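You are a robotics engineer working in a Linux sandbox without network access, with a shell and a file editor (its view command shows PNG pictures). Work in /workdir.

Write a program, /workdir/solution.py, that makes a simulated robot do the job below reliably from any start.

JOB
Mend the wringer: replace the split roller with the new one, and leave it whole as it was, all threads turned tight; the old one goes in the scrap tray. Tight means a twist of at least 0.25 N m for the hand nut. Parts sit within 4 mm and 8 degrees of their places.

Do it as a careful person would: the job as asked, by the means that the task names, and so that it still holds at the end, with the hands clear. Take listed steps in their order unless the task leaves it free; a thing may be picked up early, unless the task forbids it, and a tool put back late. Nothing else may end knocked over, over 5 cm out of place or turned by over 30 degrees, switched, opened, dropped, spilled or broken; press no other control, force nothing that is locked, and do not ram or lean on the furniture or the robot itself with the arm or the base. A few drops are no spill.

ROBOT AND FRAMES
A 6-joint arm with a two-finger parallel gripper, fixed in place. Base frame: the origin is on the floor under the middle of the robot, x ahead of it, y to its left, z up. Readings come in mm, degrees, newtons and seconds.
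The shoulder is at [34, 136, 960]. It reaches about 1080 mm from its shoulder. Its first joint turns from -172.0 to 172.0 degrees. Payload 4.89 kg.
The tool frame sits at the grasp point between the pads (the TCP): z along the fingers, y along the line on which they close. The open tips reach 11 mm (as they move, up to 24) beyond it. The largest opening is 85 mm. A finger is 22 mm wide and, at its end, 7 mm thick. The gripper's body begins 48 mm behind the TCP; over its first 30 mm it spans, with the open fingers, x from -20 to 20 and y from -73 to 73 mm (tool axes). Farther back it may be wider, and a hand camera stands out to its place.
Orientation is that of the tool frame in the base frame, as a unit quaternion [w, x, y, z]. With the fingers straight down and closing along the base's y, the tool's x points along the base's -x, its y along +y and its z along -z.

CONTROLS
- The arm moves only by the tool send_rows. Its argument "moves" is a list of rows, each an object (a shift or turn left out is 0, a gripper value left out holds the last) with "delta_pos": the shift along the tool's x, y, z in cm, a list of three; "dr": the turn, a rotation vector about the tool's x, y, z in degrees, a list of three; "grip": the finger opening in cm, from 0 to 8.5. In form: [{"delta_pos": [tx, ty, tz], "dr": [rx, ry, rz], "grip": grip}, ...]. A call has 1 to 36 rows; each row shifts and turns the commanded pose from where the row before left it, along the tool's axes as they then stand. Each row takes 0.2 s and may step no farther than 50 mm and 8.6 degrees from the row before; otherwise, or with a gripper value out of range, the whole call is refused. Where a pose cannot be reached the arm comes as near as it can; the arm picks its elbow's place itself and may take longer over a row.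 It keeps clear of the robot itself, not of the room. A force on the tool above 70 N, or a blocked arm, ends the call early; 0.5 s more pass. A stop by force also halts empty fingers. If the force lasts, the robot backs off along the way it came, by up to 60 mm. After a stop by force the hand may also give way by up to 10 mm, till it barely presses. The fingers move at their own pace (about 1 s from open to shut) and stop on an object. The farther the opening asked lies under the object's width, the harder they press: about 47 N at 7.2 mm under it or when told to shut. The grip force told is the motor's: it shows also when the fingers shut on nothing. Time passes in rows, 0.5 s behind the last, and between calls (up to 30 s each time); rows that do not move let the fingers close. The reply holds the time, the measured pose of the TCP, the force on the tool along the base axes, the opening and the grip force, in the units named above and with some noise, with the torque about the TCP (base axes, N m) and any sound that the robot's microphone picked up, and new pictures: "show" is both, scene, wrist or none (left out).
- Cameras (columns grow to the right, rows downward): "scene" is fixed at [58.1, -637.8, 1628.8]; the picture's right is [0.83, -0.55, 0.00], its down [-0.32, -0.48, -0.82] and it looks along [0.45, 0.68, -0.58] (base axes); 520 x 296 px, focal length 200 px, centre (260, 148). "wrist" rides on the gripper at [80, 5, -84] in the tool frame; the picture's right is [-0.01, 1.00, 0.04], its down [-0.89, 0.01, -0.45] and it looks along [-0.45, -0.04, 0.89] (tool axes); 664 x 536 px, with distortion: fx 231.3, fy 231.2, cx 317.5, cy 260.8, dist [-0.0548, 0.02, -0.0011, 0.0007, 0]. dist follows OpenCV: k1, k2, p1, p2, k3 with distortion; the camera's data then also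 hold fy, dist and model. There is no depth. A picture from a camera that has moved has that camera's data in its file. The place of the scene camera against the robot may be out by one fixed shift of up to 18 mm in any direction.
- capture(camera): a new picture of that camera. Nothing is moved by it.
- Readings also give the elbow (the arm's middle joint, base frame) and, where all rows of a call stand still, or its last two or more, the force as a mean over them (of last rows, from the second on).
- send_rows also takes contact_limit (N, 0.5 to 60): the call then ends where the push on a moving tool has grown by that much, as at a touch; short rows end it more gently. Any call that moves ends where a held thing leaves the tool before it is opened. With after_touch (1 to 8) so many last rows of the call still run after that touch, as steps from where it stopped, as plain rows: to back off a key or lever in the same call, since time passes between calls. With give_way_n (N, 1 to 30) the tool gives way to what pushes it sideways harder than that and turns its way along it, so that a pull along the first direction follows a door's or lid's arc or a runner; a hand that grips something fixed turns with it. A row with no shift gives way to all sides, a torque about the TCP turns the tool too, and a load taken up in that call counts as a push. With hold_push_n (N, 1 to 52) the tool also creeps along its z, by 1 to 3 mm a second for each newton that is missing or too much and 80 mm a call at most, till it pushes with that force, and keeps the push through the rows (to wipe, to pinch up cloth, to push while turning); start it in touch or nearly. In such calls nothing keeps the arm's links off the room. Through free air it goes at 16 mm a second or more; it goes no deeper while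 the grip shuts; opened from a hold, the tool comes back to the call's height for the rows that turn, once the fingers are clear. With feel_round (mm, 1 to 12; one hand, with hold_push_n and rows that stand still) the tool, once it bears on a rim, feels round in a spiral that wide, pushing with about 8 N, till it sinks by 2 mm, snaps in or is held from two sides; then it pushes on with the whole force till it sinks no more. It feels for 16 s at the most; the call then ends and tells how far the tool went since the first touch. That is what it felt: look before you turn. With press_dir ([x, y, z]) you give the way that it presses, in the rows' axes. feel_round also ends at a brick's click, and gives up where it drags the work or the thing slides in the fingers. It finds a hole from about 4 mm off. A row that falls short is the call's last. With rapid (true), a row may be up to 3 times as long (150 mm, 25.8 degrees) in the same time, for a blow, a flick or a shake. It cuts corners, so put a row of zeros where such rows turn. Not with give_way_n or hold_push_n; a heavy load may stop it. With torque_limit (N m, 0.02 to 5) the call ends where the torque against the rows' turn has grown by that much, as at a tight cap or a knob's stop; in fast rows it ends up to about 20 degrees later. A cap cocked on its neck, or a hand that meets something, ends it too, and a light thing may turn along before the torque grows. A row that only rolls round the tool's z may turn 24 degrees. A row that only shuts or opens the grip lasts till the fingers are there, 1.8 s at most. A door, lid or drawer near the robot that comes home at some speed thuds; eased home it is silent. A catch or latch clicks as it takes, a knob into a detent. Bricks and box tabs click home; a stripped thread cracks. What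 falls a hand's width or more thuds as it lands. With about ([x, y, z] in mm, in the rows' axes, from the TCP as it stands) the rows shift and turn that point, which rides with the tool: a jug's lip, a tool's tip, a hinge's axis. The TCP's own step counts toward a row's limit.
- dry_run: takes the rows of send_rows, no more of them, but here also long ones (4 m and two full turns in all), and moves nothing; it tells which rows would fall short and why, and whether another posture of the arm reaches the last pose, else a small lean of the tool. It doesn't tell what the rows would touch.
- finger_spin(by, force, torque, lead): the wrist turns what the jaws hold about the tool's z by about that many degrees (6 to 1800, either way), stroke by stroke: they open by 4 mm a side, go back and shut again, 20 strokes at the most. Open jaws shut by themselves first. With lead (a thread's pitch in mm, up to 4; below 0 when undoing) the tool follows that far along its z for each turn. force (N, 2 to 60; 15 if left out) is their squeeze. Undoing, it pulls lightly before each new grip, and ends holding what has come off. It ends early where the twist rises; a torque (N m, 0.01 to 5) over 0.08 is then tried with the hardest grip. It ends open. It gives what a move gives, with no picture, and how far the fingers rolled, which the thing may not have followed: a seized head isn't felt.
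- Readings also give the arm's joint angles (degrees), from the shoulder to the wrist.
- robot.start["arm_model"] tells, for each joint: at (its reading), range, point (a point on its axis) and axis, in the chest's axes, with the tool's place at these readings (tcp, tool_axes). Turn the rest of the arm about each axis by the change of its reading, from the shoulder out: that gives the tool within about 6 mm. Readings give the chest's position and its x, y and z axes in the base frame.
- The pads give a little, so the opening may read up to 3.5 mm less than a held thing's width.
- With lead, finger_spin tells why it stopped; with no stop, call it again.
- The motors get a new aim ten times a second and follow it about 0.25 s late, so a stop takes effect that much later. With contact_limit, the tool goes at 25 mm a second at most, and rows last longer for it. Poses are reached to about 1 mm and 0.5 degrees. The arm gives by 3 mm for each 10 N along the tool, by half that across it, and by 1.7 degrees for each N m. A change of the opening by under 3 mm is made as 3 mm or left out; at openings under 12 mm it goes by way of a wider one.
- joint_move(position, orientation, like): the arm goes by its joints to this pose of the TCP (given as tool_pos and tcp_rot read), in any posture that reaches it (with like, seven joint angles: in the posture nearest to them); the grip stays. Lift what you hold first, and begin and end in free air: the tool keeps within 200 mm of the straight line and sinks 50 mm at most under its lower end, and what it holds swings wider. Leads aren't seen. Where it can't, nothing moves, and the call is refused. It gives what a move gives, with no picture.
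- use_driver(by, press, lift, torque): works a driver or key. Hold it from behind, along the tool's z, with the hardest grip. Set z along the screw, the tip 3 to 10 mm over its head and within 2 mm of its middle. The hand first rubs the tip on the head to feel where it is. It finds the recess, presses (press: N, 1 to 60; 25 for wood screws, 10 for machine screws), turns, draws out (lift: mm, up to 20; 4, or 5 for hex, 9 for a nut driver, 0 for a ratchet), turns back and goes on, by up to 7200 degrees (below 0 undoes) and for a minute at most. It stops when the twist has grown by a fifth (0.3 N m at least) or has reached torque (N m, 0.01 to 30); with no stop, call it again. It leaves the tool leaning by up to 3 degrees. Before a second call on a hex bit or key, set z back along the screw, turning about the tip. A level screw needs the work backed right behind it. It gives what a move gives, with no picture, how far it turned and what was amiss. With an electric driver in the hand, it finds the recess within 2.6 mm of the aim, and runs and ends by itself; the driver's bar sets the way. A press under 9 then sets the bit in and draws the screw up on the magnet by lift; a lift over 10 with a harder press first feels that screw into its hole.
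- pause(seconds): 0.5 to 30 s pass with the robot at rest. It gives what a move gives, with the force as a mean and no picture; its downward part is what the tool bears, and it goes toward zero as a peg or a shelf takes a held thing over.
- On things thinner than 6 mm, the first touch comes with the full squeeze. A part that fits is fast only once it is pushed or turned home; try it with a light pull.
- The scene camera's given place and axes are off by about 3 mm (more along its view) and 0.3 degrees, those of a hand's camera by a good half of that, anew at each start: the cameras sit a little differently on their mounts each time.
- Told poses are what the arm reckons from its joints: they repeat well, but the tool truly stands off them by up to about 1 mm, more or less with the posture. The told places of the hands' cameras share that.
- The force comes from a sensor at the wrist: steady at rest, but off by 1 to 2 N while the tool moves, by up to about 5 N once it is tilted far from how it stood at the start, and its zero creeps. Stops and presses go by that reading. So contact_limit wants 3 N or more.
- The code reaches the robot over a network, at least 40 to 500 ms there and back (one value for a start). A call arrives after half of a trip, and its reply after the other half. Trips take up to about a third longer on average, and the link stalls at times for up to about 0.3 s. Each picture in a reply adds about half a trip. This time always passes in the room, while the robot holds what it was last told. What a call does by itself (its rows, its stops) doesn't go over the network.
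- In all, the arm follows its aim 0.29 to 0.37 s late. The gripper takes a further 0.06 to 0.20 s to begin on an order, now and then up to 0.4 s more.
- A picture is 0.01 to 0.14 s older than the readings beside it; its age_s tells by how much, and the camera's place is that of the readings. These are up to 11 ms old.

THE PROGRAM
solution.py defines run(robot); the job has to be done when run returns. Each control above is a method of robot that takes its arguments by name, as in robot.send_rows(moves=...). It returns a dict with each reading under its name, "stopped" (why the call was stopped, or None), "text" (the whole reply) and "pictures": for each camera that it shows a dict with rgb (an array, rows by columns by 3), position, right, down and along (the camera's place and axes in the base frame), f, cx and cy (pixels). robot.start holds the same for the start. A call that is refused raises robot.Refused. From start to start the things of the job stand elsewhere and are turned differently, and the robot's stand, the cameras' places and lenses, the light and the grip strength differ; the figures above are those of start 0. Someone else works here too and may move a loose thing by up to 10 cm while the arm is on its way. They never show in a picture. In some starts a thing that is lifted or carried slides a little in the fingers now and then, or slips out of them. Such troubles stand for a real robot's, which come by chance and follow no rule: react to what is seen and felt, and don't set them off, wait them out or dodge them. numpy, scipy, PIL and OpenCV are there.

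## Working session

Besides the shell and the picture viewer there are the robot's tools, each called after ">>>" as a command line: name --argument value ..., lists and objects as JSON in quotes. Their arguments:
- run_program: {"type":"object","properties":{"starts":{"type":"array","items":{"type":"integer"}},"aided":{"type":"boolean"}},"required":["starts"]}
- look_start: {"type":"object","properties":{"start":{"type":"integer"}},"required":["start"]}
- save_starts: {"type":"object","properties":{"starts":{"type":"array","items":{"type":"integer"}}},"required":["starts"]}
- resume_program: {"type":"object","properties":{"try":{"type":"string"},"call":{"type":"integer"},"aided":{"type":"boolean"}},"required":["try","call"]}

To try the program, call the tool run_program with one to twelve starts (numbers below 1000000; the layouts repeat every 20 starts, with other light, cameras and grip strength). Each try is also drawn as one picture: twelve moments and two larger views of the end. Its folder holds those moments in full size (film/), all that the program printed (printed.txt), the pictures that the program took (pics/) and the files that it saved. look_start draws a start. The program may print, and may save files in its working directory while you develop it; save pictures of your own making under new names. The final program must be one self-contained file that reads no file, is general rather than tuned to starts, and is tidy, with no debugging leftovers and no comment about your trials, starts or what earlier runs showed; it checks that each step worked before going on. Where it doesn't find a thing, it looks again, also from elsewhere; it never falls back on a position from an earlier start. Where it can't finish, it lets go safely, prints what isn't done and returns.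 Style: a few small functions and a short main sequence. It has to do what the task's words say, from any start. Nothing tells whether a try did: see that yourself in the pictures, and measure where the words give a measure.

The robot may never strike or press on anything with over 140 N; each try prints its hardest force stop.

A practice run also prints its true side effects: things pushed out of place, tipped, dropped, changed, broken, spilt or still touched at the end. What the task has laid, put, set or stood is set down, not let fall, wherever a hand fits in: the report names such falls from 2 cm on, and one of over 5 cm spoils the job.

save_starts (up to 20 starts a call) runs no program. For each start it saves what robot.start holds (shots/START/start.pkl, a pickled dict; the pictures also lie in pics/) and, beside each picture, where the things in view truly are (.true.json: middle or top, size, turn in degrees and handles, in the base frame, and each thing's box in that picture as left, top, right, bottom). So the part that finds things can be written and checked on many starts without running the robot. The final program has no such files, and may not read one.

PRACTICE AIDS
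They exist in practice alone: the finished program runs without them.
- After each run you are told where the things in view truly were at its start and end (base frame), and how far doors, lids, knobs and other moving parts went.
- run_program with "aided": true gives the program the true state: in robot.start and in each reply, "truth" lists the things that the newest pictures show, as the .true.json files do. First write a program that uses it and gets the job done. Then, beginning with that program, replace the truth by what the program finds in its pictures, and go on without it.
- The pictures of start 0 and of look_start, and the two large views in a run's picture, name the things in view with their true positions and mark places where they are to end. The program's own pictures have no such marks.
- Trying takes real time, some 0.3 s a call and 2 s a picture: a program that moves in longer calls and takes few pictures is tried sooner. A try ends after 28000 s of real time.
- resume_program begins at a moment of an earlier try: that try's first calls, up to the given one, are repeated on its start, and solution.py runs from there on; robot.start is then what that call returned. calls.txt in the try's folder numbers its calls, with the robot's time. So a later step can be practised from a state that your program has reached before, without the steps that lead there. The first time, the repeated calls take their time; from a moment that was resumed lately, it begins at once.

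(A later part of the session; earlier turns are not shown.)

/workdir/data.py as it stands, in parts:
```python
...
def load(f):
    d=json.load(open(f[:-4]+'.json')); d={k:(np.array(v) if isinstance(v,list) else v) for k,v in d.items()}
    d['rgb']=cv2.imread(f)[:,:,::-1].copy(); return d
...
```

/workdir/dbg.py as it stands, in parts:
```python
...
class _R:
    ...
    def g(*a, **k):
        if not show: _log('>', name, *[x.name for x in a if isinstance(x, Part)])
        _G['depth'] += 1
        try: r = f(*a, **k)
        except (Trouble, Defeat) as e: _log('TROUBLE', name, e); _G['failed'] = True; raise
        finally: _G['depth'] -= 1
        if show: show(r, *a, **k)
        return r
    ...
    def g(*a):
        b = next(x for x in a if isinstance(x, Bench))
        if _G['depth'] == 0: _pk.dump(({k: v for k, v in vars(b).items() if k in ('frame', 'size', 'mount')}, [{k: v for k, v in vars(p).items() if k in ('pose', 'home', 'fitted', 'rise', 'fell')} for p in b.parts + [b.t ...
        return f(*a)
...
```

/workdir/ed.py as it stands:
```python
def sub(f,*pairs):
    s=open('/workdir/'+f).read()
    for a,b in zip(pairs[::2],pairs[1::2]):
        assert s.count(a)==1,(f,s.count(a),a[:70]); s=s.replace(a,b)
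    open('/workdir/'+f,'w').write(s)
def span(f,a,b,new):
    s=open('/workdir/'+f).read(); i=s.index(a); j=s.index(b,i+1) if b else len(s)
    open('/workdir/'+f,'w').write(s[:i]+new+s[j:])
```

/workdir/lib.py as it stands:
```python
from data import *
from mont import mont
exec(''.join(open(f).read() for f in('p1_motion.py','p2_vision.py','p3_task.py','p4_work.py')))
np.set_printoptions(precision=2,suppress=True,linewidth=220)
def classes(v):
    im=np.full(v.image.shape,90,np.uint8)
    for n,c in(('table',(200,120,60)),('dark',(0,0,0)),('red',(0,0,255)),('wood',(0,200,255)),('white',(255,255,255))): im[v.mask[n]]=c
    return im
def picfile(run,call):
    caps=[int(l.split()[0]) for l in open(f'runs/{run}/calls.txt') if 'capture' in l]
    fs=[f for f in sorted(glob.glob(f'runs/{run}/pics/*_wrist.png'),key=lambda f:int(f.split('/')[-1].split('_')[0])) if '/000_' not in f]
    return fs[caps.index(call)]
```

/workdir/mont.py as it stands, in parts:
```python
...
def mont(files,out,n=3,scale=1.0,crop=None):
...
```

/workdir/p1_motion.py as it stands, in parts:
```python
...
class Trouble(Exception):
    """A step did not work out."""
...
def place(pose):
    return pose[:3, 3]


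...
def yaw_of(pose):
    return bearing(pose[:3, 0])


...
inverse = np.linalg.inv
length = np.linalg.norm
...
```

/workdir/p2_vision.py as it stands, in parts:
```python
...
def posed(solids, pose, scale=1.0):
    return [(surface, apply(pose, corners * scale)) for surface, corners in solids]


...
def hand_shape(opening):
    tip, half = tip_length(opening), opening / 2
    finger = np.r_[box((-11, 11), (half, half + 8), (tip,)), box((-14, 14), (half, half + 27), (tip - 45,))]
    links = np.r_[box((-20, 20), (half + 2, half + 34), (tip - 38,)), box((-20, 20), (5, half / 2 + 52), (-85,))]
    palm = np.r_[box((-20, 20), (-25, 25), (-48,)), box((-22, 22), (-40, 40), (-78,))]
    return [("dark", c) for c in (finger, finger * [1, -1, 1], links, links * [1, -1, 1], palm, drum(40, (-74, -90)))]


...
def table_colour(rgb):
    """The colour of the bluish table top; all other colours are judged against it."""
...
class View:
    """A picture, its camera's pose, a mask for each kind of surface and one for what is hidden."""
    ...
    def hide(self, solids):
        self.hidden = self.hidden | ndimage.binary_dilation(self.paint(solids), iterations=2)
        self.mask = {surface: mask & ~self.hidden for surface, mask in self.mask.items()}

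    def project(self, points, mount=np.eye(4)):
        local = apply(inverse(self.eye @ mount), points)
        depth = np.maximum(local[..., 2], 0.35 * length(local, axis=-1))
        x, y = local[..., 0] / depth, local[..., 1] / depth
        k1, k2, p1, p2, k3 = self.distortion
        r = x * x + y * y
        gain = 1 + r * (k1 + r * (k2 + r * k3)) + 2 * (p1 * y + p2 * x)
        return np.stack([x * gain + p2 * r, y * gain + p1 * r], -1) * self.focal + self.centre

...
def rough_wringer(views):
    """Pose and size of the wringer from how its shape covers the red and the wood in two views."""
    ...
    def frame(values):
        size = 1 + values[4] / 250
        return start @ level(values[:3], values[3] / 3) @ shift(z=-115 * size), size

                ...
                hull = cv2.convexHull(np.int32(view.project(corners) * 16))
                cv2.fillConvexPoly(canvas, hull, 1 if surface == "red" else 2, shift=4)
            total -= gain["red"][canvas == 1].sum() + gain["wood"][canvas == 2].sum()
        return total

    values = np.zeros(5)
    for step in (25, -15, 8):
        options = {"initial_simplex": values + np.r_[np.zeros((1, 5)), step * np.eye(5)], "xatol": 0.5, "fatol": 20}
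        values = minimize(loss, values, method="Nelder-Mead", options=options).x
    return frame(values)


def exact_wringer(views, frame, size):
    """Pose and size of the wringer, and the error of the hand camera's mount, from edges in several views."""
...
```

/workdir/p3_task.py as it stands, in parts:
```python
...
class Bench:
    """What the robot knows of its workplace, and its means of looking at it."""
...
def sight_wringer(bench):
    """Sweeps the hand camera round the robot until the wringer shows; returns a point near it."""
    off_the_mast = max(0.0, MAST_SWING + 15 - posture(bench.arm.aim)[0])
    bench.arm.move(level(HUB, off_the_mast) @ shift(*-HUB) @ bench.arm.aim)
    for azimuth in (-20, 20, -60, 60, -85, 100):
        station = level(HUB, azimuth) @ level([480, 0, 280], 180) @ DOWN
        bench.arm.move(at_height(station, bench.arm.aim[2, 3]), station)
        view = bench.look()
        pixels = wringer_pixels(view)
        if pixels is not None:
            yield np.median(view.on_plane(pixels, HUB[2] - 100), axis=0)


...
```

View /workdir/v/a.png

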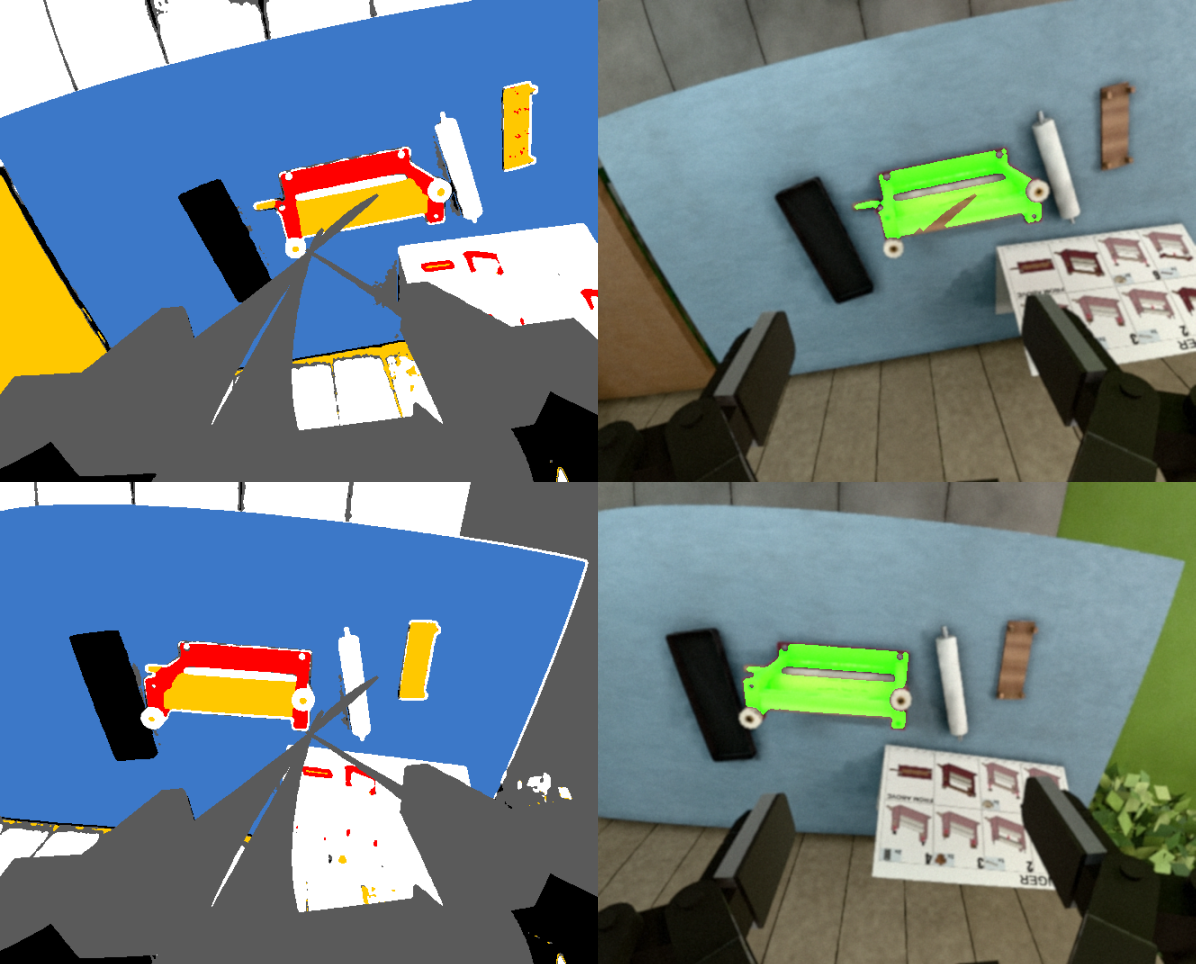

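```bash
cd /workdir && cat data.py | head -30; python3 - <<'E'
import json,glob,numpy as np
rows=[]
seen=set()
for f in sorted(glob.glob('runs/*/pics/000_wrist.json')+glob.glob('shots/*/pics/000_wrist.json')):
    d=json.load(open(f)); key=tuple(d['dist'])
    if key in seen: continue
    seen.add(key)
    k1,k2=d['dist'][:2]; r=np.linspace(0,2.68,200); g=r*(1+k1*r*r+k2*r**4)
    fold=r[np.argmax(g)]
    print(f.split('/')[1],round(d['f']),round(d['cx']),round(d['cy']),d['dist'][:2],'fold at %.2f max %.2f end %.2f'%(fold,g.max(),g[-1]))
E
```

```text
import json,glob,cv2,numpy as np
def load(f):
    d=json.load(open(f[:-4]+'.json')); d={k:(np.array(v) if isinstance(v,list) else v) for k,v in d.items()}
    d['rgb']=cv2.imread(f)[:,:,::-1].copy(); return d
def pics(run): return [load(f) for f in sorted(glob.glob(f'runs/{run}/pics/*_wrist.png'),key=lambda f:int(f.split('/')[-1].split('_')[0]))]
def truth(s):
    T={}
    for c in('scene','wrist'):
        for t in json.load(open(f'shots/{s%20}/pics/000_{c}.true.json'))['things']:
            t.pop('box',None)
            if t not in T.setdefault(t['name'],[]): T[t['name']].append(t)
    return T
S=[1,3,4,5,7,8,10,11,13,14,17,19]
002_start0 231 318 261 [-0.0548, 0.02] fold at 2.68 max 4.39 end 4.39
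009_start1 279 312 272 [-0.0519, 0.0247] fold at 2.68 max 5.10 end 5.10
009_start10 240 339 281 [-0.0568, 0.0244] fold at 2.68 max 4.96 end 4.96
009_start11 273 334 260 [-0.0364, 0.0082] fold at 2.68 max 3.11 end 3.11
009_start13 221 343 252 [-0.0163, 0.0064] fold at 2.68 max 3.25 end 3.25
009_start14 220 333 260 [-0.0074, 0.014] fold at 2.68 max 4.47 end 4.47
009_start17 256 326 262 [-0.0529, 0.0129] fold at 2.68 max 3.45 end 3.45
009_start19 260 322 279 [-0.0369, 0.0078] fold at 2.68 max 3.05 end 3.05
009_start3 260 326 267 [-0.0652, 0.027] fold at 2.68 max 5.16 end 5.16
009_start4 261 312 283 [-0.0358, 0.0193] fold at 2.68 max 4.66 end 4.66
009_start5 210 328 265 [0.0105, -0.0015] fold at 2.68 max 2.67 end 2.67
009_start7 278 325 261 [-0.026, 0.003] fold at 2.68 max 2.59 end 2.59
009_start8 279 334 276 [-0.0532, 0.004] fold at 2.68 max 2.21 end 2.21
014_start15 231 336 264 [-0.0329, 0.0127] fold at 2.68 max 3.80 end 3.80
014_start16 284 337 271 [0.0067, -0.0165] fold at 1.90 max 1.54 end 0.53
014_start18 284 320 268 [-0.0336, -0.0022] fold at 2.45 max 1.76 end 1.73
014_start2 232 317 276 [0.0116, 0.017] fold at 2.68 max 5.25 end 5.25
014_start6 291 317 275 [0.006, -0.0158] fold at 1.91 max 1.55 end 0.61
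018_start12 270 340 272 [-0.004, -0.002] fold at 2.68 max 2.33 end 2.33
018_start9 261 332 266 [-0.0232, -0.0008] fold at 2.68 max 2.12 end 2.12
021_start100 252 348 279 [-0.0289, 0.0167] fold at 2.68 max 4.43 end 4.43
021_start101 264 348 267 [-0.0616, 0.0307] fold at 2.68 max 5.74 end 5.74
021_start102 262 345 270 [0.0127, -0.0048] fold at 2.68 max 2.26 end 2.26
021_start103 232 333 271 [-0.0199, 0.0018] fold at 2.68 max 2.55 end 2.55
021_start104 258 331 280 [-0.0628, 0.006] fold at 2.68 max 2.30 end 2.30
021_start106 257 322 274 [-0.0014, 0.0053] fold at 2.68 max 3.39 end 3.39
021_start107 239 338 267 [-0.0444, 0.0311] fold at 2.68 max 6.13 end 6.13
021_start109 262 332 266 [-0.041, 0.0198] fold at 2.68 max 4.63 end 4.63
021_start110 269 321 262 [0.0102, -0.0109] fold at 2.14 max 1.75 end 1.37
021_start111 292 318 274 [0.0053, -0.0164] fold at 1.90 max 1.53 end 0.51
021_start113 256 328 276 [-0.0261, 0.0118] fold at 2.68 max 3.81 end 3.81
021_start116 247 318 263 [-0.0575, 0.0084] fold at 2.68 max 2.73 end 2.73
027_start200 227 336 258 [-0.0407, 0.0239] fold at 2.68 max 5.20 end 5.20
027_start202 259 348 259 [-0.0015, -0.0046] fold at 2.55 max 2.03 end 2.02
027_start205 290 325 268 [-0.0343, -0.0027] fold at 2.37 max 1.71 end 1.65
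027_start207 277 337 252 [-0.0133, 0.0042] fold at 2.68 max 3.00 end 3.00
027_start208 251 321 265 [-0.0107, 0.0079] fold at 2.68 max 3.57 end 3.57
027_start209 249 333 265 [-0.0319, 0.0132] fold at 2.68 max 3.89 end 3.89
027_start212 240 338 256 [0.0089, -0.0023] fold at 2.68 max 2.53 end 2.53
027_start214 350 343 280 [-0.0473, -0.0129] fold at 1.72 max 1.29 end -0.01
027_start215 262 323 268 [0.0042, 0.0021] fold at 2.68 max 3.05 end 3.05
027_start217 228 340 258 [-0.0225, 0.01] fold at 2.68 max 3.63 end 3.63
027_start218 232 329 271 [-0.0574, 0.0291] fold at 2.68 max 5.60 end 5.60
027_start219 219 333 274 [-0.0065, 0.0141] fold at 2.68 max 4.50 end 4.50
1008 229 322 279 [-0.0544, 0.0173] fold at 2.68 max 4.02 end 4.02
20 222 345 266 [-0.0569, 0.0239] fold at 2.68 max 4.89 end 4.89
21 251 347 279 [-0.0224, 0.0109] fold at 2.68 max 3.76 end 3.76
28 239 337 259 [0.0109, 0.0053] fold at 2.68 max 3.62 end 3.62
40 275 330 261 [0.0074, -0.0126] fold at 2.05 max 1.66 end 1.08
48 256 352 272 [-0.0377, 0.0044] fold at 2.68 max 2.56 end 2.56
```

```bash
cd /workdir && cat runs/027_start214/pics/000_wrist.json | tr -d ' \n' | cut -c1-700; echo; cat > t12.py <<'E'
from lib import *
import pickle,sys
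run='027_start214'
fs=sorted(glob.glob(f'runs/{run}/pics/*_wrist.png'))
st=pickle.load(open('shots/214/start.pkl','rb'))
class R: start=st
b=Bench(R); print(b.camera)
for i in (2,10):
    vs=[View(load(f)) for f in fs[i:i+2]]
    for v in vs: v.hide(posed(hand_shape(85),v.eye@inverse(b.camera)))
    fr,k=rough_wringer(vs); print(place(fr),yaw_of(fr),k)
    if i==2: mont([classes(v) for v in vs],'v/a.png',2,0.8)
E
```

```text
{"position":[377.2,-233.5,1211.0],"right":[0.0623,0.9974,0.0339],"down":[0.8923,-0.0709,0.4458],"along":[0.4471,0.0024,-0.8945],"f":350.5,"cx":342.6,"cy":279.9,"fy":350.7,"dist":[-0.0473,-0.0129,0.0002,0.0009,0],"model":"radial","age_s":0.054}
```

>>> save_starts --starts '[214,300,301,302,303,304,305,306,307,308,309,310,311,312,313,314,315,316,317,318]'

```text
shots/214: start.pkl, pics/000_scene.true.json, pics/000_wrist.true.json
shots/300: start.pkl, pics/000_scene.true.json, pics/000_wrist.true.json
shots/301: start.pkl, pics/000_scene.true.json, pics/000_wrist.true.json
shots/302: start.pkl, pics/000_scene.true.json, pics/000_wrist.true.json
shots/303: start.pkl, pics/000_scene.true.json, pics/000_wrist.true.json
shots/304: start.pkl, pics/000_scene.true.json, pics/000_wrist.true.json
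shots/305: start.pkl, pics/000_scene.true.json, pics/000_wrist.true.json
shots/306: start.pkl, pics/000_scene.true.json, pics/000_wrist.true.json
shots/307: start.pkl, pics/000_scene.true.json, pics/000_wrist.true.json
shots/308: start.pkl, pics/000_scene.true.json, pics/000_wrist.true.json
shots/309: start.pkl, pics/000_scene.true.json, pics/000_wrist.true.json
shots/310: start.pkl, pics/000_scene.true.json, pics/000_wrist.true.json
shots/311: start.pkl, pics/000_scene.true.json, pics/000_wrist.true.json
shots/312: start.pkl, pics/000_scene.true.json, pics/000_wrist.true.json
shots/313: start.pkl, pics/000_scene.true.json, pics/000_wrist.true.json
shots/314: start.pkl, pics/000_scene.true.json, pics/000_wrist.true.json
shots/315: start.pkl, pics/000_scene.true.json, pics/000_wrist.true.json
shots/316: start.pkl, pics/000_scene.true.json, pics/000_wrist.true.json
shots/317: start.pkl, pics/000_scene.true.json, pics/000_wrist.true.json
shots/318: start.pkl, pics/000_scene.true.json, pics/000_wrist.true.json
```

```bash
cd /workdir && python3 t12.py; cat > lens.py <<'E'
from lib import *
import pickle,sys
for f in sorted(glob.glob('shots/*/start.pkl'),key=lambda f:int(f.split('/')[1])):
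    n=int(f.split('/')[1])
    if not int(sys.argv[1])<=n<=int(sys.argv[2]): continue
    st=pickle.load(open(f,'rb'))
    class R: start=st
    b=Bench(R); p=st['pictures']['wrist']; g=cv2.cvtColor(p['rgb'],cv2.COLOR_RGB2GRAY).astype(float)
    print(n,round(p['f']),p['dist'][:2],place(b.camera).round(),'tilt %.0f side %.0f'%(np.degrees(np.arctan2(-b.camera[0,2],b.camera[2,2])),np.degrees(b.camera[1,2])),table_colour(p['rgb']),'grain %.1f'%(1.48*np.median(abs(g-cv2.blur(g,(3,3))))))
E
python3 lens.py 200 400
```

```text
[[ -0.06  -0.89  -0.45  76.27]
 [  1.    -0.07   0.    -2.27]
 [ -0.04  -0.45   0.89 -83.04]
 [  0.     0.     0.     1.  ]]
[ 499.35 -642.73  969.51] -137.97051140587467 -0.0009658934109904038
[ 512.19 -527.23  720.28] -139.14617783083023 0.7836637693854596
214 350 [-0.05 -0.01] [ 76.  -2. -83.] tilt 27 side 0 [134. 164. 176.] grain 1.5
300 251 [-0.05  0.03] [ 75.   1. -86.] tilt 25 side 0 [120. 135. 156.] grain 1.0
301 239 [-0.  0.] [ 82.  -7. -86.] tilt 22 side -4 [135. 151. 171.] grain 0.8
302 224 [-0.03  0.02] [ 82.  -3. -84.] tilt 26 side -3 [114. 136. 149.] grain 0.7
303 228 [-0.06  0.02] [ 77.   2. -82.] tilt 27 side 2 [109. 129. 134.] grain 0.8
304 232 [-0.03  0.02] [ 77.   2. -86.] tilt 30 side 2 [106. 122. 145.] grain 1.0
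305 267 [-0.04  0.  ] [ 74.   4. -85.] tilt 30 side -3 [152. 169. 188.] grain 1.2
306 267 [ 0.01 -0.01] [ 76.  -6. -83.] tilt 23 side 3 [113. 124. 135.] grain 1.0
307 266 [-0.05  0.01] [ 77.  -7. -82.] tilt 26 side 2 [129. 152. 168.] grain 0.8
308 243 [-0.02  0.  ] [ 78.  -3. -84.] tilt 25 side 3 [101. 116. 131.] grain 1.2
309 312 [-0.03 -0.01] [ 75.   2. -84.] tilt 27 side -2 [113. 134. 133.] grain 1.0
310 256 [-0.02  0.01] [ 81.   2. -87.] tilt 28 side 3 [109. 116. 131.] grain 2.0
311 254 [ 0. -0.] [ 80.  -6. -83.] tilt 25 side -4 [117. 134. 151.] grain 2.0
312 246 [-0.04  0.02] [ 77.  -0. -84.] tilt 25 side 1 [106. 131. 158.] grain 1.0
313 241 [-0.07  0.03] [ 83.   4. -86.] tilt 22 side 3 [ 96. 110. 117.] grain 1.2
314 237 [-0.05  0.02] [ 81.  -7. -83.] tilt 24 side -3 [ 95. 119. 120.] grain 0.7
315 223 [-0.02  0.  ] [ 80.  -2. -83.] tilt 26 side 2 [136. 162. 169.] grain 1.6
316 208 [0.01 0.01] [ 81.  -3. -82.] tilt 26 side 1 [148. 152. 156.] grain 0.8
317 231 [ 0.   -0.01] [ 76.   2. -81.] tilt 30 side 3 [100. 121. 144.] grain 1.2
318 234 [-0.03  0.02] [ 83.  -0. -85.] tilt 21 side -1 [156. 177. 187.] grain 2.0
```

View /workdir/v/a.png

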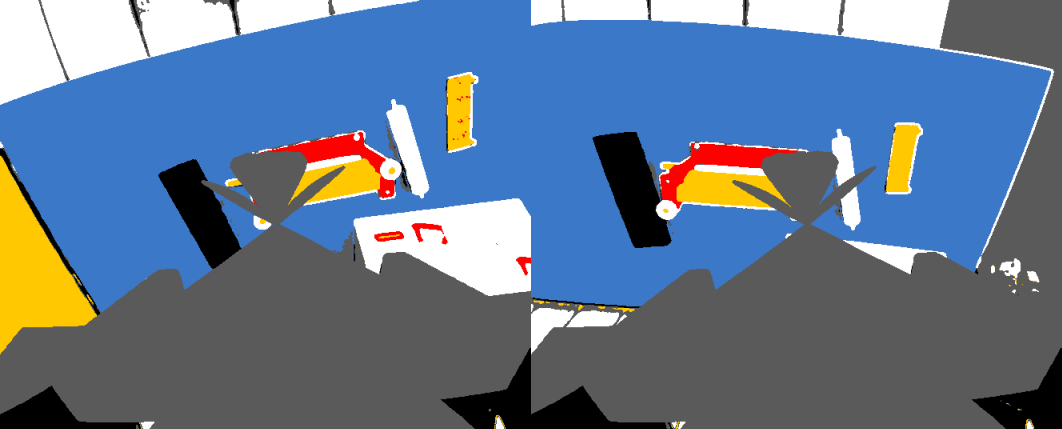

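```bash
cd /workdir && python3 - <<'E'
from ed import *
sub('p2_vision.py','''    def project(self, points, mount=np.eye(4)):
''','''    def project(self, points, mount=np.eye(4)):
        """The pixels of points; the lens model is trusted only as far out as the picture's corners."""
''','''        r = x * x + y * y
''','''        r = np.minimum(x * x + y * y, 1.2 * length(self.centre / self.focal) ** 2)
''','''        values = minimize(loss, values, method="Nelder-Mead", options=options).x
    return frame(values)
''','''        values = minimize(loss, values, method="Nelder-Mead", options=options).x
    if not 0.7 < frame(values)[1] < 1.35:
        raise Trouble("what is in sight has not the size of the wringer")
    return frame(values)
''')
sub('p3_task.py','(-20, 20, -60, 60, -85, 100)','(-20, 20, -50, -85, -10, 55)')
E
python3 t12.py
```

```text
[[ -0.06  -0.89  -0.45  76.27]
 [  1.    -0.07   0.    -2.27]
 [ -0.04  -0.45   0.89 -83.04]
 [  0.     0.     0.     1.  ]]
[ 515.9  -533.06  689.26] -139.10055479250025 0.8429424547856221
[ 515.64 -532.33  691.5 ] -139.18684993794642 0.8406616434602623
```

>>> save_starts --starts '[319,320,321,322,323,324,325,326,327,328,329,330,331,332,333,334,335,336,337,338]'

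```text
shots/319: start.pkl, pics/000_scene.true.json, pics/000_wrist.true.json
shots/320: start.pkl, pics/000_scene.true.json, pics/000_wrist.true.json
shots/321: start.pkl, pics/000_scene.true.json, pics/000_wrist.true.json
shots/322: start.pkl, pics/000_scene.true.json, pics/000_wrist.true.json
shots/323: start.pkl, pics/000_scene.true.json, pics/000_wrist.true.json
shots/324: start.pkl, pics/000_scene.true.json, pics/000_wrist.true.json
shots/325: start.pkl, pics/000_scene.true.json, pics/000_wrist.true.json
shots/326: start.pkl, pics/000_scene.true.json, pics/000_wrist.true.json
shots/327: start.pkl, pics/000_scene.true.json, pics/000_wrist.true.json
shots/328: start.pkl, pics/000_scene.true.json, pics/000_wrist.true.json
shots/329: start.pkl, pics/000_scene.true.json, pics/000_wrist.true.json
shots/330: start.pkl, pics/000_scene.true.json, pics/000_wrist.true.json
shots/331: start.pkl, pics/000_scene.true.json, pics/000_wrist.true.json
shots/332: start.pkl, pics/000_scene.true.json, pics/000_wrist.true.json
shots/333: start.pkl, pics/000_scene.true.json, pics/000_wrist.true.json
shots/334: start.pkl, pics/000_scene.true.json, pics/000_wrist.true.json
shots/335: start.pkl, pics/000_scene.true.json, pics/000_wrist.true.json
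shots/336: start.pkl, pics/000_scene.true.json, pics/000_wrist.true.json
shots/337: start.pkl, pics/000_scene.true.json, pics/000_wrist.true.json
shots/338: start.pkl, pics/000_scene.true.json, pics/000_wrist.true.json
```

>>> save_starts --starts '[339,340,341,342,343,344,345,346,347,348,349,350,351,352,353,354,355,356,357,358]'

```text
shots/339: start.pkl, pics/000_scene.true.json, pics/000_wrist.true.json
shots/340: start.pkl, pics/000_scene.true.json, pics/000_wrist.true.json
shots/341: start.pkl, pics/000_scene.true.json, pics/000_wrist.true.json
shots/342: start.pkl, pics/000_scene.true.json, pics/000_wrist.true.json
shots/343: start.pkl, pics/000_scene.true.json, pics/000_wrist.true.json
shots/344: start.pkl, pics/000_scene.true.json, pics/000_wrist.true.json
shots/345: start.pkl, pics/000_scene.true.json, pics/000_wrist.true.json
shots/346: start.pkl, pics/000_scene.true.json, pics/000_wrist.true.json
shots/347: start.pkl, pics/000_scene.true.json, pics/000_wrist.true.json
shots/348: start.pkl, pics/000_scene.true.json, pics/000_wrist.true.json
shots/349: start.pkl, pics/000_scene.true.json, pics/000_wrist.true.json
shots/350: start.pkl, pics/000_scene.true.json, pics/000_wrist.true.json
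shots/351: start.pkl, pics/000_scene.true.json, pics/000_wrist.true.json
shots/352: start.pkl, pics/000_scene.true.json, pics/000_wrist.true.json
shots/353: start.pkl, pics/000_scene.true.json, pics/000_wrist.true.json
shots/354: start.pkl, pics/000_scene.true.json, pics/000_wrist.true.json
shots/355: start.pkl, pics/000_scene.true.json, pics/000_wrist.true.json
shots/356: start.pkl, pics/000_scene.true.json, pics/000_wrist.true.json
shots/357: start.pkl, pics/000_scene.true.json, pics/000_wrist.true.json
shots/358: start.pkl, pics/000_scene.true.json, pics/000_wrist.true.json
```

>>> save_starts --starts '[359,360,361,362,363,364,365,366,367,368,369,370,371,372,373,374,375,376,377,378]'

```text
shots/359: start.pkl, pics/000_scene.true.json, pics/000_wrist.true.json
shots/360: start.pkl, pics/000_scene.true.json, pics/000_wrist.true.json
shots/361: start.pkl, pics/000_scene.true.json, pics/000_wrist.true.json
shots/362: start.pkl, pics/000_scene.true.json, pics/000_wrist.true.json
shots/363: start.pkl, pics/000_scene.true.json, pics/000_wrist.true.json
shots/364: start.pkl, pics/000_scene.true.json, pics/000_wrist.true.json
shots/365: start.pkl, pics/000_scene.true.json, pics/000_wrist.true.json
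shots/366: start.pkl, pics/000_scene.true.json, pics/000_wrist.true.json
shots/367: start.pkl, pics/000_scene.true.json, pics/000_wrist.true.json
shots/368: start.pkl, pics/000_scene.true.json, pics/000_wrist.true.json
shots/369: start.pkl, pics/000_scene.true.json, pics/000_wrist.true.json
shots/370: start.pkl, pics/000_scene.true.json, pics/000_wrist.true.json
shots/371: start.pkl, pics/000_scene.true.json, pics/000_wrist.true.json
shots/372: start.pkl, pics/000_scene.true.json, pics/000_wrist.true.json
shots/373: start.pkl, pics/000_scene.true.json, pics/000_wrist.true.json
shots/374: start.pkl, pics/000_scene.true.json, pics/000_wrist.true.json
shots/375: start.pkl, pics/000_scene.true.json, pics/000_wrist.true.json
shots/376: start.pkl, pics/000_scene.true.json, pics/000_wrist.true.json
shots/377: start.pkl, pics/000_scene.true.json, pics/000_wrist.true.json
shots/378: start.pkl, pics/000_scene.true.json, pics/000_wrist.true.json
```

>>> save_starts --starts '[379,380,381,382,383,384,385,386,387,388,389,390,391,392,393,394,395,396,397,398]'

```text
shots/379: start.pkl, pics/000_scene.true.json, pics/000_wrist.true.json
shots/380: start.pkl, pics/000_scene.true.json, pics/000_wrist.true.json
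shots/381: start.pkl, pics/000_scene.true.json, pics/000_wrist.true.json
shots/382: start.pkl, pics/000_scene.true.json, pics/000_wrist.true.json
shots/383: start.pkl, pics/000_scene.true.json, pics/000_wrist.true.json
shots/384: start.pkl, pics/000_scene.true.json, pics/000_wrist.true.json
shots/385: start.pkl, pics/000_scene.true.json, pics/000_wrist.true.json
shots/386: start.pkl, pics/000_scene.true.json, pics/000_wrist.true.json
shots/387: start.pkl, pics/000_scene.true.json, pics/000_wrist.true.json
shots/388: start.pkl, pics/000_scene.true.json, pics/000_wrist.true.json
shots/389: start.pkl, pics/000_scene.true.json, pics/000_wrist.true.json
shots/390: start.pkl, pics/000_scene.true.json, pics/000_wrist.true.json
shots/391: start.pkl, pics/000_scene.true.json, pics/000_wrist.true.json
shots/392: start.pkl, pics/000_scene.true.json, pics/000_wrist.true.json
shots/393: start.pkl, pics/000_scene.true.json, pics/000_wrist.true.json
shots/394: start.pkl, pics/000_scene.true.json, pics/000_wrist.true.json
shots/395: start.pkl, pics/000_scene.true.json, pics/000_wrist.true.json
shots/396: start.pkl, pics/000_scene.true.json, pics/000_wrist.true.json
shots/397: start.pkl, pics/000_scene.true.json, pics/000_wrist.true.json
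shots/398: start.pkl, pics/000_scene.true.json, pics/000_wrist.true.json
```

```bash
cd /workdir && cat > lens2.py <<'E'
from lib import *
import pickle,sys
D={}
for n in range(300,399):
    st=pickle.load(open(f'shots/{n}/start.pkl','rb'))
    class R: start=st
    b=Bench(R); p=st['pictures']['wrist']; g=cv2.cvtColor(p['rgb'],cv2.COLOR_RGB2GRAY).astype(float)
    v=View(p); c=table_colour(p['rgb'])
    gx=np.hypot(*np.gradient(cv2.GaussianBlur(g,(0,0),0.5))); gb=np.hypot(*np.gradient(cv2.GaussianBlur(g,(0,0),2)))
    D[n]=dict(f=p['f'],tilt=np.degrees(np.arctan2(-b.camera[0,2],b.camera[2,2])),bright=c.mean(),blue=c[2]/c[0],green=2*c[1]/(c[0]+c[2]),grain=1.48*np.median(abs(g-cv2.blur(g,(3,3)))),sharp=np.percentile(gx,99.7)/np.percentile(gb,99.7),table=v.mask['table'].mean(),
      fwd=np.degrees(np.arctan(p['cy']/p['f']))-np.degrees(np.arctan2(-b.camera[0,2],b.camera[2,2])))
pickle.dump(D,open('lens.pkl','wb'))
for k in D[300]:
    o=sorted(D,key=lambda n:D[n][k]); print(k,[(n,round(float(D[n][k]),2)) for n in o[:4]],'..',[(n,round(float(D[n][k]),2)) for n in o[-4:]])
E
python3 lens2.py
```

```text
f [(373, 207.7), (316, 207.8), (355, 208.2), (333, 208.5)] .. [(337, 311.0), (309, 311.5), (344, 320.1), (395, 370.5)]
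tilt [(352, 20.62), (336, 20.92), (340, 21.01), (360, 21.02)] .. [(305, 30.27), (376, 30.32), (375, 30.33), (317, 30.37)]
bright [(366, 99.33), (320, 107.33), (313, 107.67), (314, 111.33)] .. [(375, 175.67), (344, 179.0), (351, 181.33), (361, 208.67)]
blue [(316, 1.05), (337, 1.09), (335, 1.1), (369, 1.11)] .. [(352, 1.45), (359, 1.48), (312, 1.49), (323, 1.49)]
green [(329, 0.91), (354, 0.92), (344, 0.93), (350, 0.94)] .. [(371, 1.1), (356, 1.1), (314, 1.11), (396, 1.11)]
grain [(302, 0.66), (373, 0.66), (314, 0.66), (355, 0.66)] .. [(358, 2.14), (340, 2.14), (385, 2.14), (375, 2.3)]
sharp [(344, 1.66), (302, 1.66), (360, 1.67), (317, 1.67)] .. [(345, 2.57), (376, 2.58), (310, 2.65), (385, 2.66)]
table [(341, 0.1), (380, 0.12), (355, 0.12), (339, 0.13)] .. [(382, 0.33), (354, 0.33), (325, 0.35), (374, 0.36)]
fwd [(345, 12.42), (319, 12.99), (383, 13.48), (395, 13.74)] .. [(360, 27.87), (377, 27.96), (349, 28.89), (373, 31.0)]
```

```bash
cd /workdir && python3 - <<'E'
from lib import *
import pickle
ims=[]
for n in (395,344,366,361,316,323,329,396):
    p=pickle.load(open(f'shots/{n}/start.pkl','rb'))['pictures']['wrist']; v=View(p)
    im=p['rgb'][:,:,::-1].copy(); cv2.putText(im,str(n),(10,40),0,1.3,(0,0,255),3); ims+=[im,classes(v)]
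mont(ims,'v/a.png',4,0.55)
E
```

```text
(no output)
```

View /workdir/v/a.png

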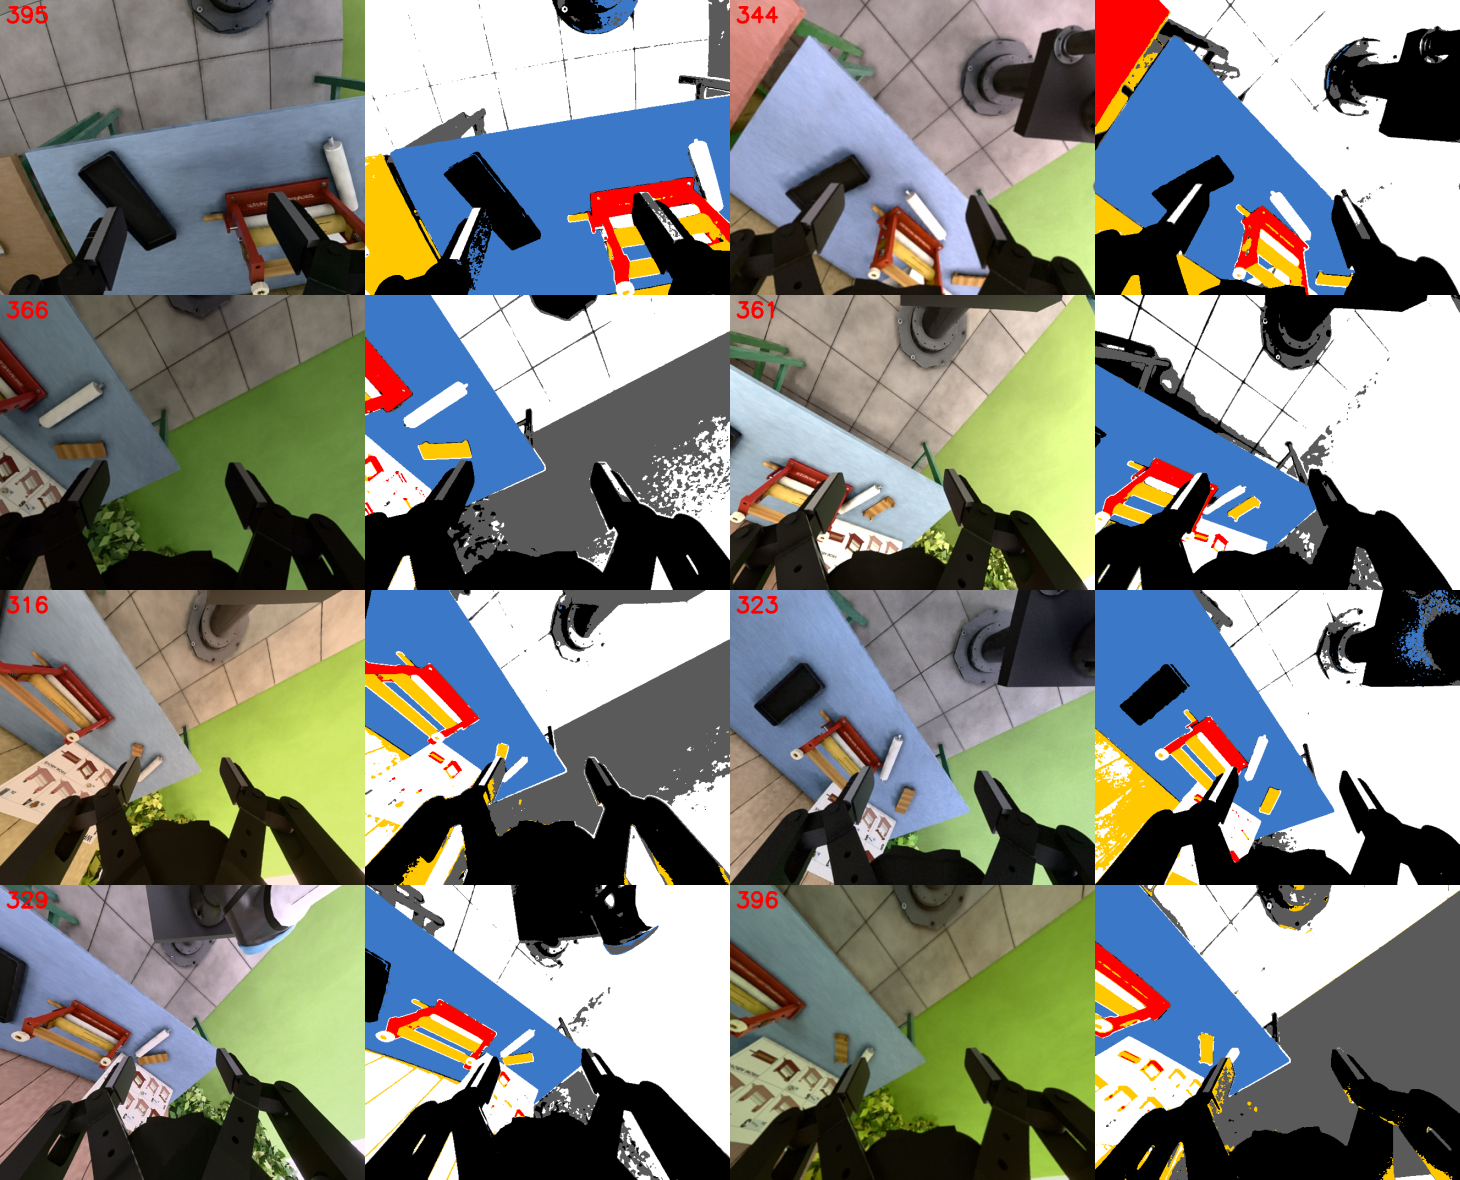

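```bash
cd /workdir && . ./sh.rc; grep -n TROUBLE runs/027_start205/log.txt | head -3; n=$(grep -m1 TROUBLE runs/027_start205/log.txt | awk '{print $1}'); show 027_start205 $((n-75)) $((n+40)) | awk 'NR<26 || NR>45'; echo; n=$(grep -m1 TROUBLE runs/027_start212/log.txt | awk '{print $1}'); show 027_start212 $((n-5)) $((n+14))
```

```text
209: 358  690    TROUBLE lower_in the hand nut did not go into its place
210: 358  690   TROUBLE put_in the hand nut did not go into its place
 283 597 recognised#27 hand nut 1 of 1 [1.95 1. ] [498. 150. 704.] [0. 0 1.] 
 283 597 grip [ 2.1 0 28.3 0 7. 0 ] tool z [ 0.12 -0.02 -0.99] [ 3. 14. 316.] room 9
 285 601 feel (8,) False [ 0.2 -0.6 -0.2] [ 0 -1. 0.1] w 46.8
 288 605 feel (25,) False [ 0.7 -0.4 -0.6] [ 0.2 -0.7 -0.5] w 29.9
 288 605 > lower_in hand nut
 290 609 held#28 [ 1.2 0.3 0.6 0 0.1 0 ] q0.45 
 290 609 held#29 [-0.3 0.4 6.2 0.1 1.5 0 ] q0.43 
 290 609 held#30 [-6.2 0.1 4. 0 -1.2 0 ] q0.44 
 290 609 held#31 [ 9.1 0.4 -2.5 0 0.9 -0.1] q0.43 
 290 609 held#32 [ 2.7 0 -5.1 0 -1.3 0 ] q0.44 
 292 612 feel (12, 2.5) False [ 0.7 -0.7 -0.1] [ 0.3 -1. 0.2] w 29.9
 293 614 feel (6, 1.5) True [ 0.2 0 24.3] [ 0.2 -0.6 -0.4] w 29.9
 296 617 feel (12, 2.5) False [ 0.4 -0.4 0 ] [ 0.3 -0.9 -0.4] w 29.9
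 297 618 feel (6, 1.5) True [ 0.2 -0.2 25.5] [ 0.3 -0.6 0.4] w 29.9
 300 622 feel (12, 2.5) False [-0.1 0.1 0.7] [-0.3 -0.5 1.3] w 29.9
 301 623 feel (6, 1.5) True [-0.6 0.2 25.8] [ 0.2 -0.6 0 ] w 29.9
 304 626 feel (12, 2.5) False [0.1 0.1 0.4] [-0.4 -0.4 1.6] w 29.9
 305 628 feel (6, 1.5) True [-0.2 0.6 25.7] [ 0.2 -0.6 0.8] w 29.9
 308 631 feel (12, 2.5) False [ 0.4 -0.1 0.4] [ 0.4 -0.8 -0.1] w 29.9
 309 632 feel (6, 1.5) True [-0.3 -0.7 25. ] [ 0.1 -2.7 1.1] w 29.9
 312 636 feel (12, 2.5) False [-0.1 0.2 0.2] [ 1.7 -0.4 0.9] w 29.9
 313 637 feel (6, 1.5) True [ 0.4 0.6 25.1] [ 0.7 -0.7 0.6] w 29.9
 316 640 feel (12, 2.5) False [-0.2 0.3 0.5] [-0.4 -0.3 1.3] w 29.9
 317 642 feel (6, 1.5) True [-0.3 0.2 25.9] [-0.1 -0.4 0.2] w 29.9
 320 645 feel (12, 2.5) False [ 0.4 -0.2 1. ] [ 0.8 -0.7 2.1] w 29.9
 359 691 feel (25,) False [-0.3 0 0.3] [ 0.4 -0.8 -0.6] w 29.9
 359 691 > set_down hand nut
 361 695 held#33 [-0.7 0.3 -0.8 0 -0.5 0 ] q0.65 
 363 697 feel (8,) False [ 0.7 0.9 -0.4] [ 0.3 -0.8 -0.1] w 29.9
 364 703 feel (4, 1.5) True [ 0.8 0.7 11.6] [ 0.5 -0.7 0.4] w 29.9
 366 705 grip [ 2.1 0 28.3 0 7. 0 ] tool z [ 0.12 -0.02 -0.99] [ 3. 14. 316.] room 9
 368 707 recognised#34 hand nut 1 of 1 [1.95 1. ] [499. 150. 704.] [0. 0 1.] 
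 368 707 grip [ 2.1 0 28.3 0 7. 0 ] tool z [ 0.12 0.03 -0.99] [ 1. -15. 312.] room 9
 370 714 feel (8,) False [ 0.7 -0.6 0.6] [ 0.7 -0.5 -0.1] w 46.8
 373 718 feel (25,) False [ 0.4 -0.5 -0.2] [ 0.5 -0.7 -0.2] w 30.2
 373 718 > lower_in hand nut
 375 722 held#35 [ 1.5 0.2 -0.2 0 -0.2 0 ] q0.45 
 375 722 held#36 [ 0.1 0.3 5.5 0.1 1.3 0 ] q0.41 
 375 722 held#37 [-6.2 0 3. 0 -1.2 0 ] q0.43 
 375 722 held#38 [ 9.6 0.3 -3.1 0 0.6 0 ] q0.39 
 375 722 held#39 [ 2.7 -0.1 -6. 0 -1.3 0 ] q0.45 
 377 725 feel (12, 2.5) False [0.7 0.2 0.7] [-0.5 -0.9 1.7] w 30.2
 378 726 feel (6, 1.5) True [ 0.2 0.2 25.7] [-0.2 -0.8 -0.2] w 30.2
 381 730 feel (12, 2.5) False [ 0.3 0.1 -0.2] [ 0.5 -0.5 -0.6] w 30.2
 382 731 feel (6, 1.5) True [ 0.8 0.3 19. ] [ 0.9 -0.9 0.2] w 29.9
 384 734 > tighten hand nut
 386 742 feel (8,) False [0. 0 0.7] [ 0.2 -0.7 0.1] w 47.2

 177 407 recognised#11 new roller 2 of 1 [1.91 0.97] [ 736. -211. 792.] [0. 0 1.] 
 177 407 grip [ -2.2 0 12.6 0 -10. 0 ] tool z [-0.08 -0.26 -0.96] [ -23. -147. 602.] room 10
 179 419 recognised#12 new roller 1 of 1 [1.93 0.97] [ 736. -212. 791.] [0. 0 1.] 
 179 419 grip [ -2.2 0 12.6 0 -10. 0 ] tool z [-0.08 -0.26 -0.96] [ -23. -147. 602.] room 10
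 181 426 feel (8,) True [ 0 0.3 12.6] [-0.2 0.2 2.4] w 56.4
 187 439 recognised#13 new roller 2 of 1 [1.93 0.99] [ 715. -137. 791.] [0. 0 1.] 
 187 439 grip [ -2.2 0 12.6 0 -10. 0 ] tool z [-0.03 0.17 -0.98] [-26. 53. 582.] room 11
 189 449 recognised#14 new roller 3 of 1 [1.94 0.99] [ 715. -137. 791.] [0. 0 1.] 
 189 449 grip [ -2.2 0 12.6 0 -10. 0 ] tool z [-0.03 0.17 -0.98] [-26. 53. 581.] room 11
 191 458 feel (8,) False [ 0.3 -0.2 0.5] [ 1.1 -0.6 0.6] w 56.4
 194 462 feel (25,) False [ 0.7 -0.3 0.4] [ 0.6 -0.5 -4.6] w 39.4
 194 462 > lower_in new roller
```

```bash
cd /workdir && grep -h -e 'feel (6, 1.5) True' runs/027_start205/log.txt | awk '$1>=260 && $1<=383 {printf "%s ", $0; print ""}' | sed 's/  */ /g' | cut -c1-60 | awk '{print $1,$7,$8,$9,$10}' | tr '\n' ';'; echo; grep wringer runs/027_start205/log.txt; python3 - <<'E'
from lib import *
fs=[glob.glob('runs/027_start205/f290_28.jpg')[0],glob.glob('runs/027_start205/f375_35.jpg')[0]]
mont([cv2.resize(cv2.imread(f)[220:460,200:460],None,fx=2.6,fy=2.6,interpolation=cv2.INTER_CUBIC) for f in fs],'v/a.png',2,1)
E
cat > tries.py <<'E'
# number of pushes per lower_in and the held correction
import glob,re,sys,collections
D=collections.defaultdict(list)
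for f in sorted(sum((glob.glob(f'runs/{r}_*/log.txt') for r in sys.argv[1:]),[])):
    cur=None
    for l in open(f):
        if '> lower_in' in l: cur=[l.split('lower_in ')[1].strip(),0,None,f.split('/')[1][1:].replace('_start','.')]; D[cur[0]].append(cur)
        elif ' > ' in l: cur=None
        elif cur and 'held#' in l and cur[2] is None: cur[2]=re.search(r'\[(.*?)\] (q\S+)',l).groups(); cur[2]=(cur[2][0].split()[0],cur[2][0].split()[2],cur[2][1])
        elif cur and 'feel (12, 2.5)' in l: cur[1]+=1
for k,v in D.items(): print(k,sorted(collections.Counter(a[1] for a in v).items()),[(a[3],a[1],*a[2]) for a in v if a[1]>1 and a[2]])
E
python3 tries.py 021 027
```

```text
263 [ 1. -0.5 24.1];267 [ 0.1 0.3 25.5];271 [ 0.3 0.3 24.2];275 [-0.1 -0.9 24.9] [-0.2;279 [ 1.2 0.5 17.6];293 [ 0.2 -0. 24.3];297 [ 0.2 -0.2 25.5];301 [-0.6 0.2 25.8] [;305 [-0.2 0.6 25.7] [;309 [-0.3 -0.7 25. ];313 [ 0.4 0.6 25.1];317 [-0.3 0.2 25.9] [-0.1;321 [ 0.1 -0.1 26.5];325 [ 0.3 -0.9 25.2];329 [ 0. 0. 26.5];333 [-0.3 -0.2 26.4] [;337 [-0.6 -0.5 26.2] [;341 [-0. -0.6 26.4] [;345 [-0.2 0.4 26.4] [;349 [ 0.1 -0.2 26.2];353 [ 0.2 0.4 26.3];357 [-0.2 0.3 26.4] [;378 [ 0.2 0.2 25.7];382 [ 0.8 0.3 19.;
  15   22  wringer k0.927  expect z -8.3 [ 1.9 -0.2 -0.4 -0.   0.1 -0. ]
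  18   32  wringer k0.927  expect z -8.3 [ 1.7 -1.3  1.7 -0.   0.1 -0. ]
new roller [(1, 20), (2, 3)] [('21.101', 2, '-0.4', '1.', 'q0.95'), ('27.200', 2, '-0.5', '-0.1', 'q0.91'), ('27.217', 2, '-0.8', '0.', 'q0.93')]
bearing block [(1, 42), (2, 4), (9, 1)] [('21.100', 2, '0.8', '-0.5', 'q0.66'), ('21.101', 2, '0.2', '2.7', 'q0.67'), ('21.102', 2, '0.3', '1.8', 'q0.69'), ('21.116', 9, '-0.9', '3.4', 'q0.58'), ('27.202', 2, '3.2', '-2.5', 'q0.62')]
top bar [(1, 22), (3, 1)] [('21.102', 3, '-2.5', '1.2', 'q0.83')]
hand nut [(1, 41), (2, 4), (6, 1), (17, 1)] [('21.104', 2, '3.7', '-8.1', 'q0.70'), ('21.113', 2, '1.2', '0.1', 'q0.60'), ('27.200', 2, '1.4', '0.8', 'q0.49'), ('27.205', 6, '0.7', '-0.4', 'q0.49'), ('27.205', 17, '1.2', '0.6', 'q0.45'), ('27.205', 2, '1.5', '-0.2', 'q0.45')]
```

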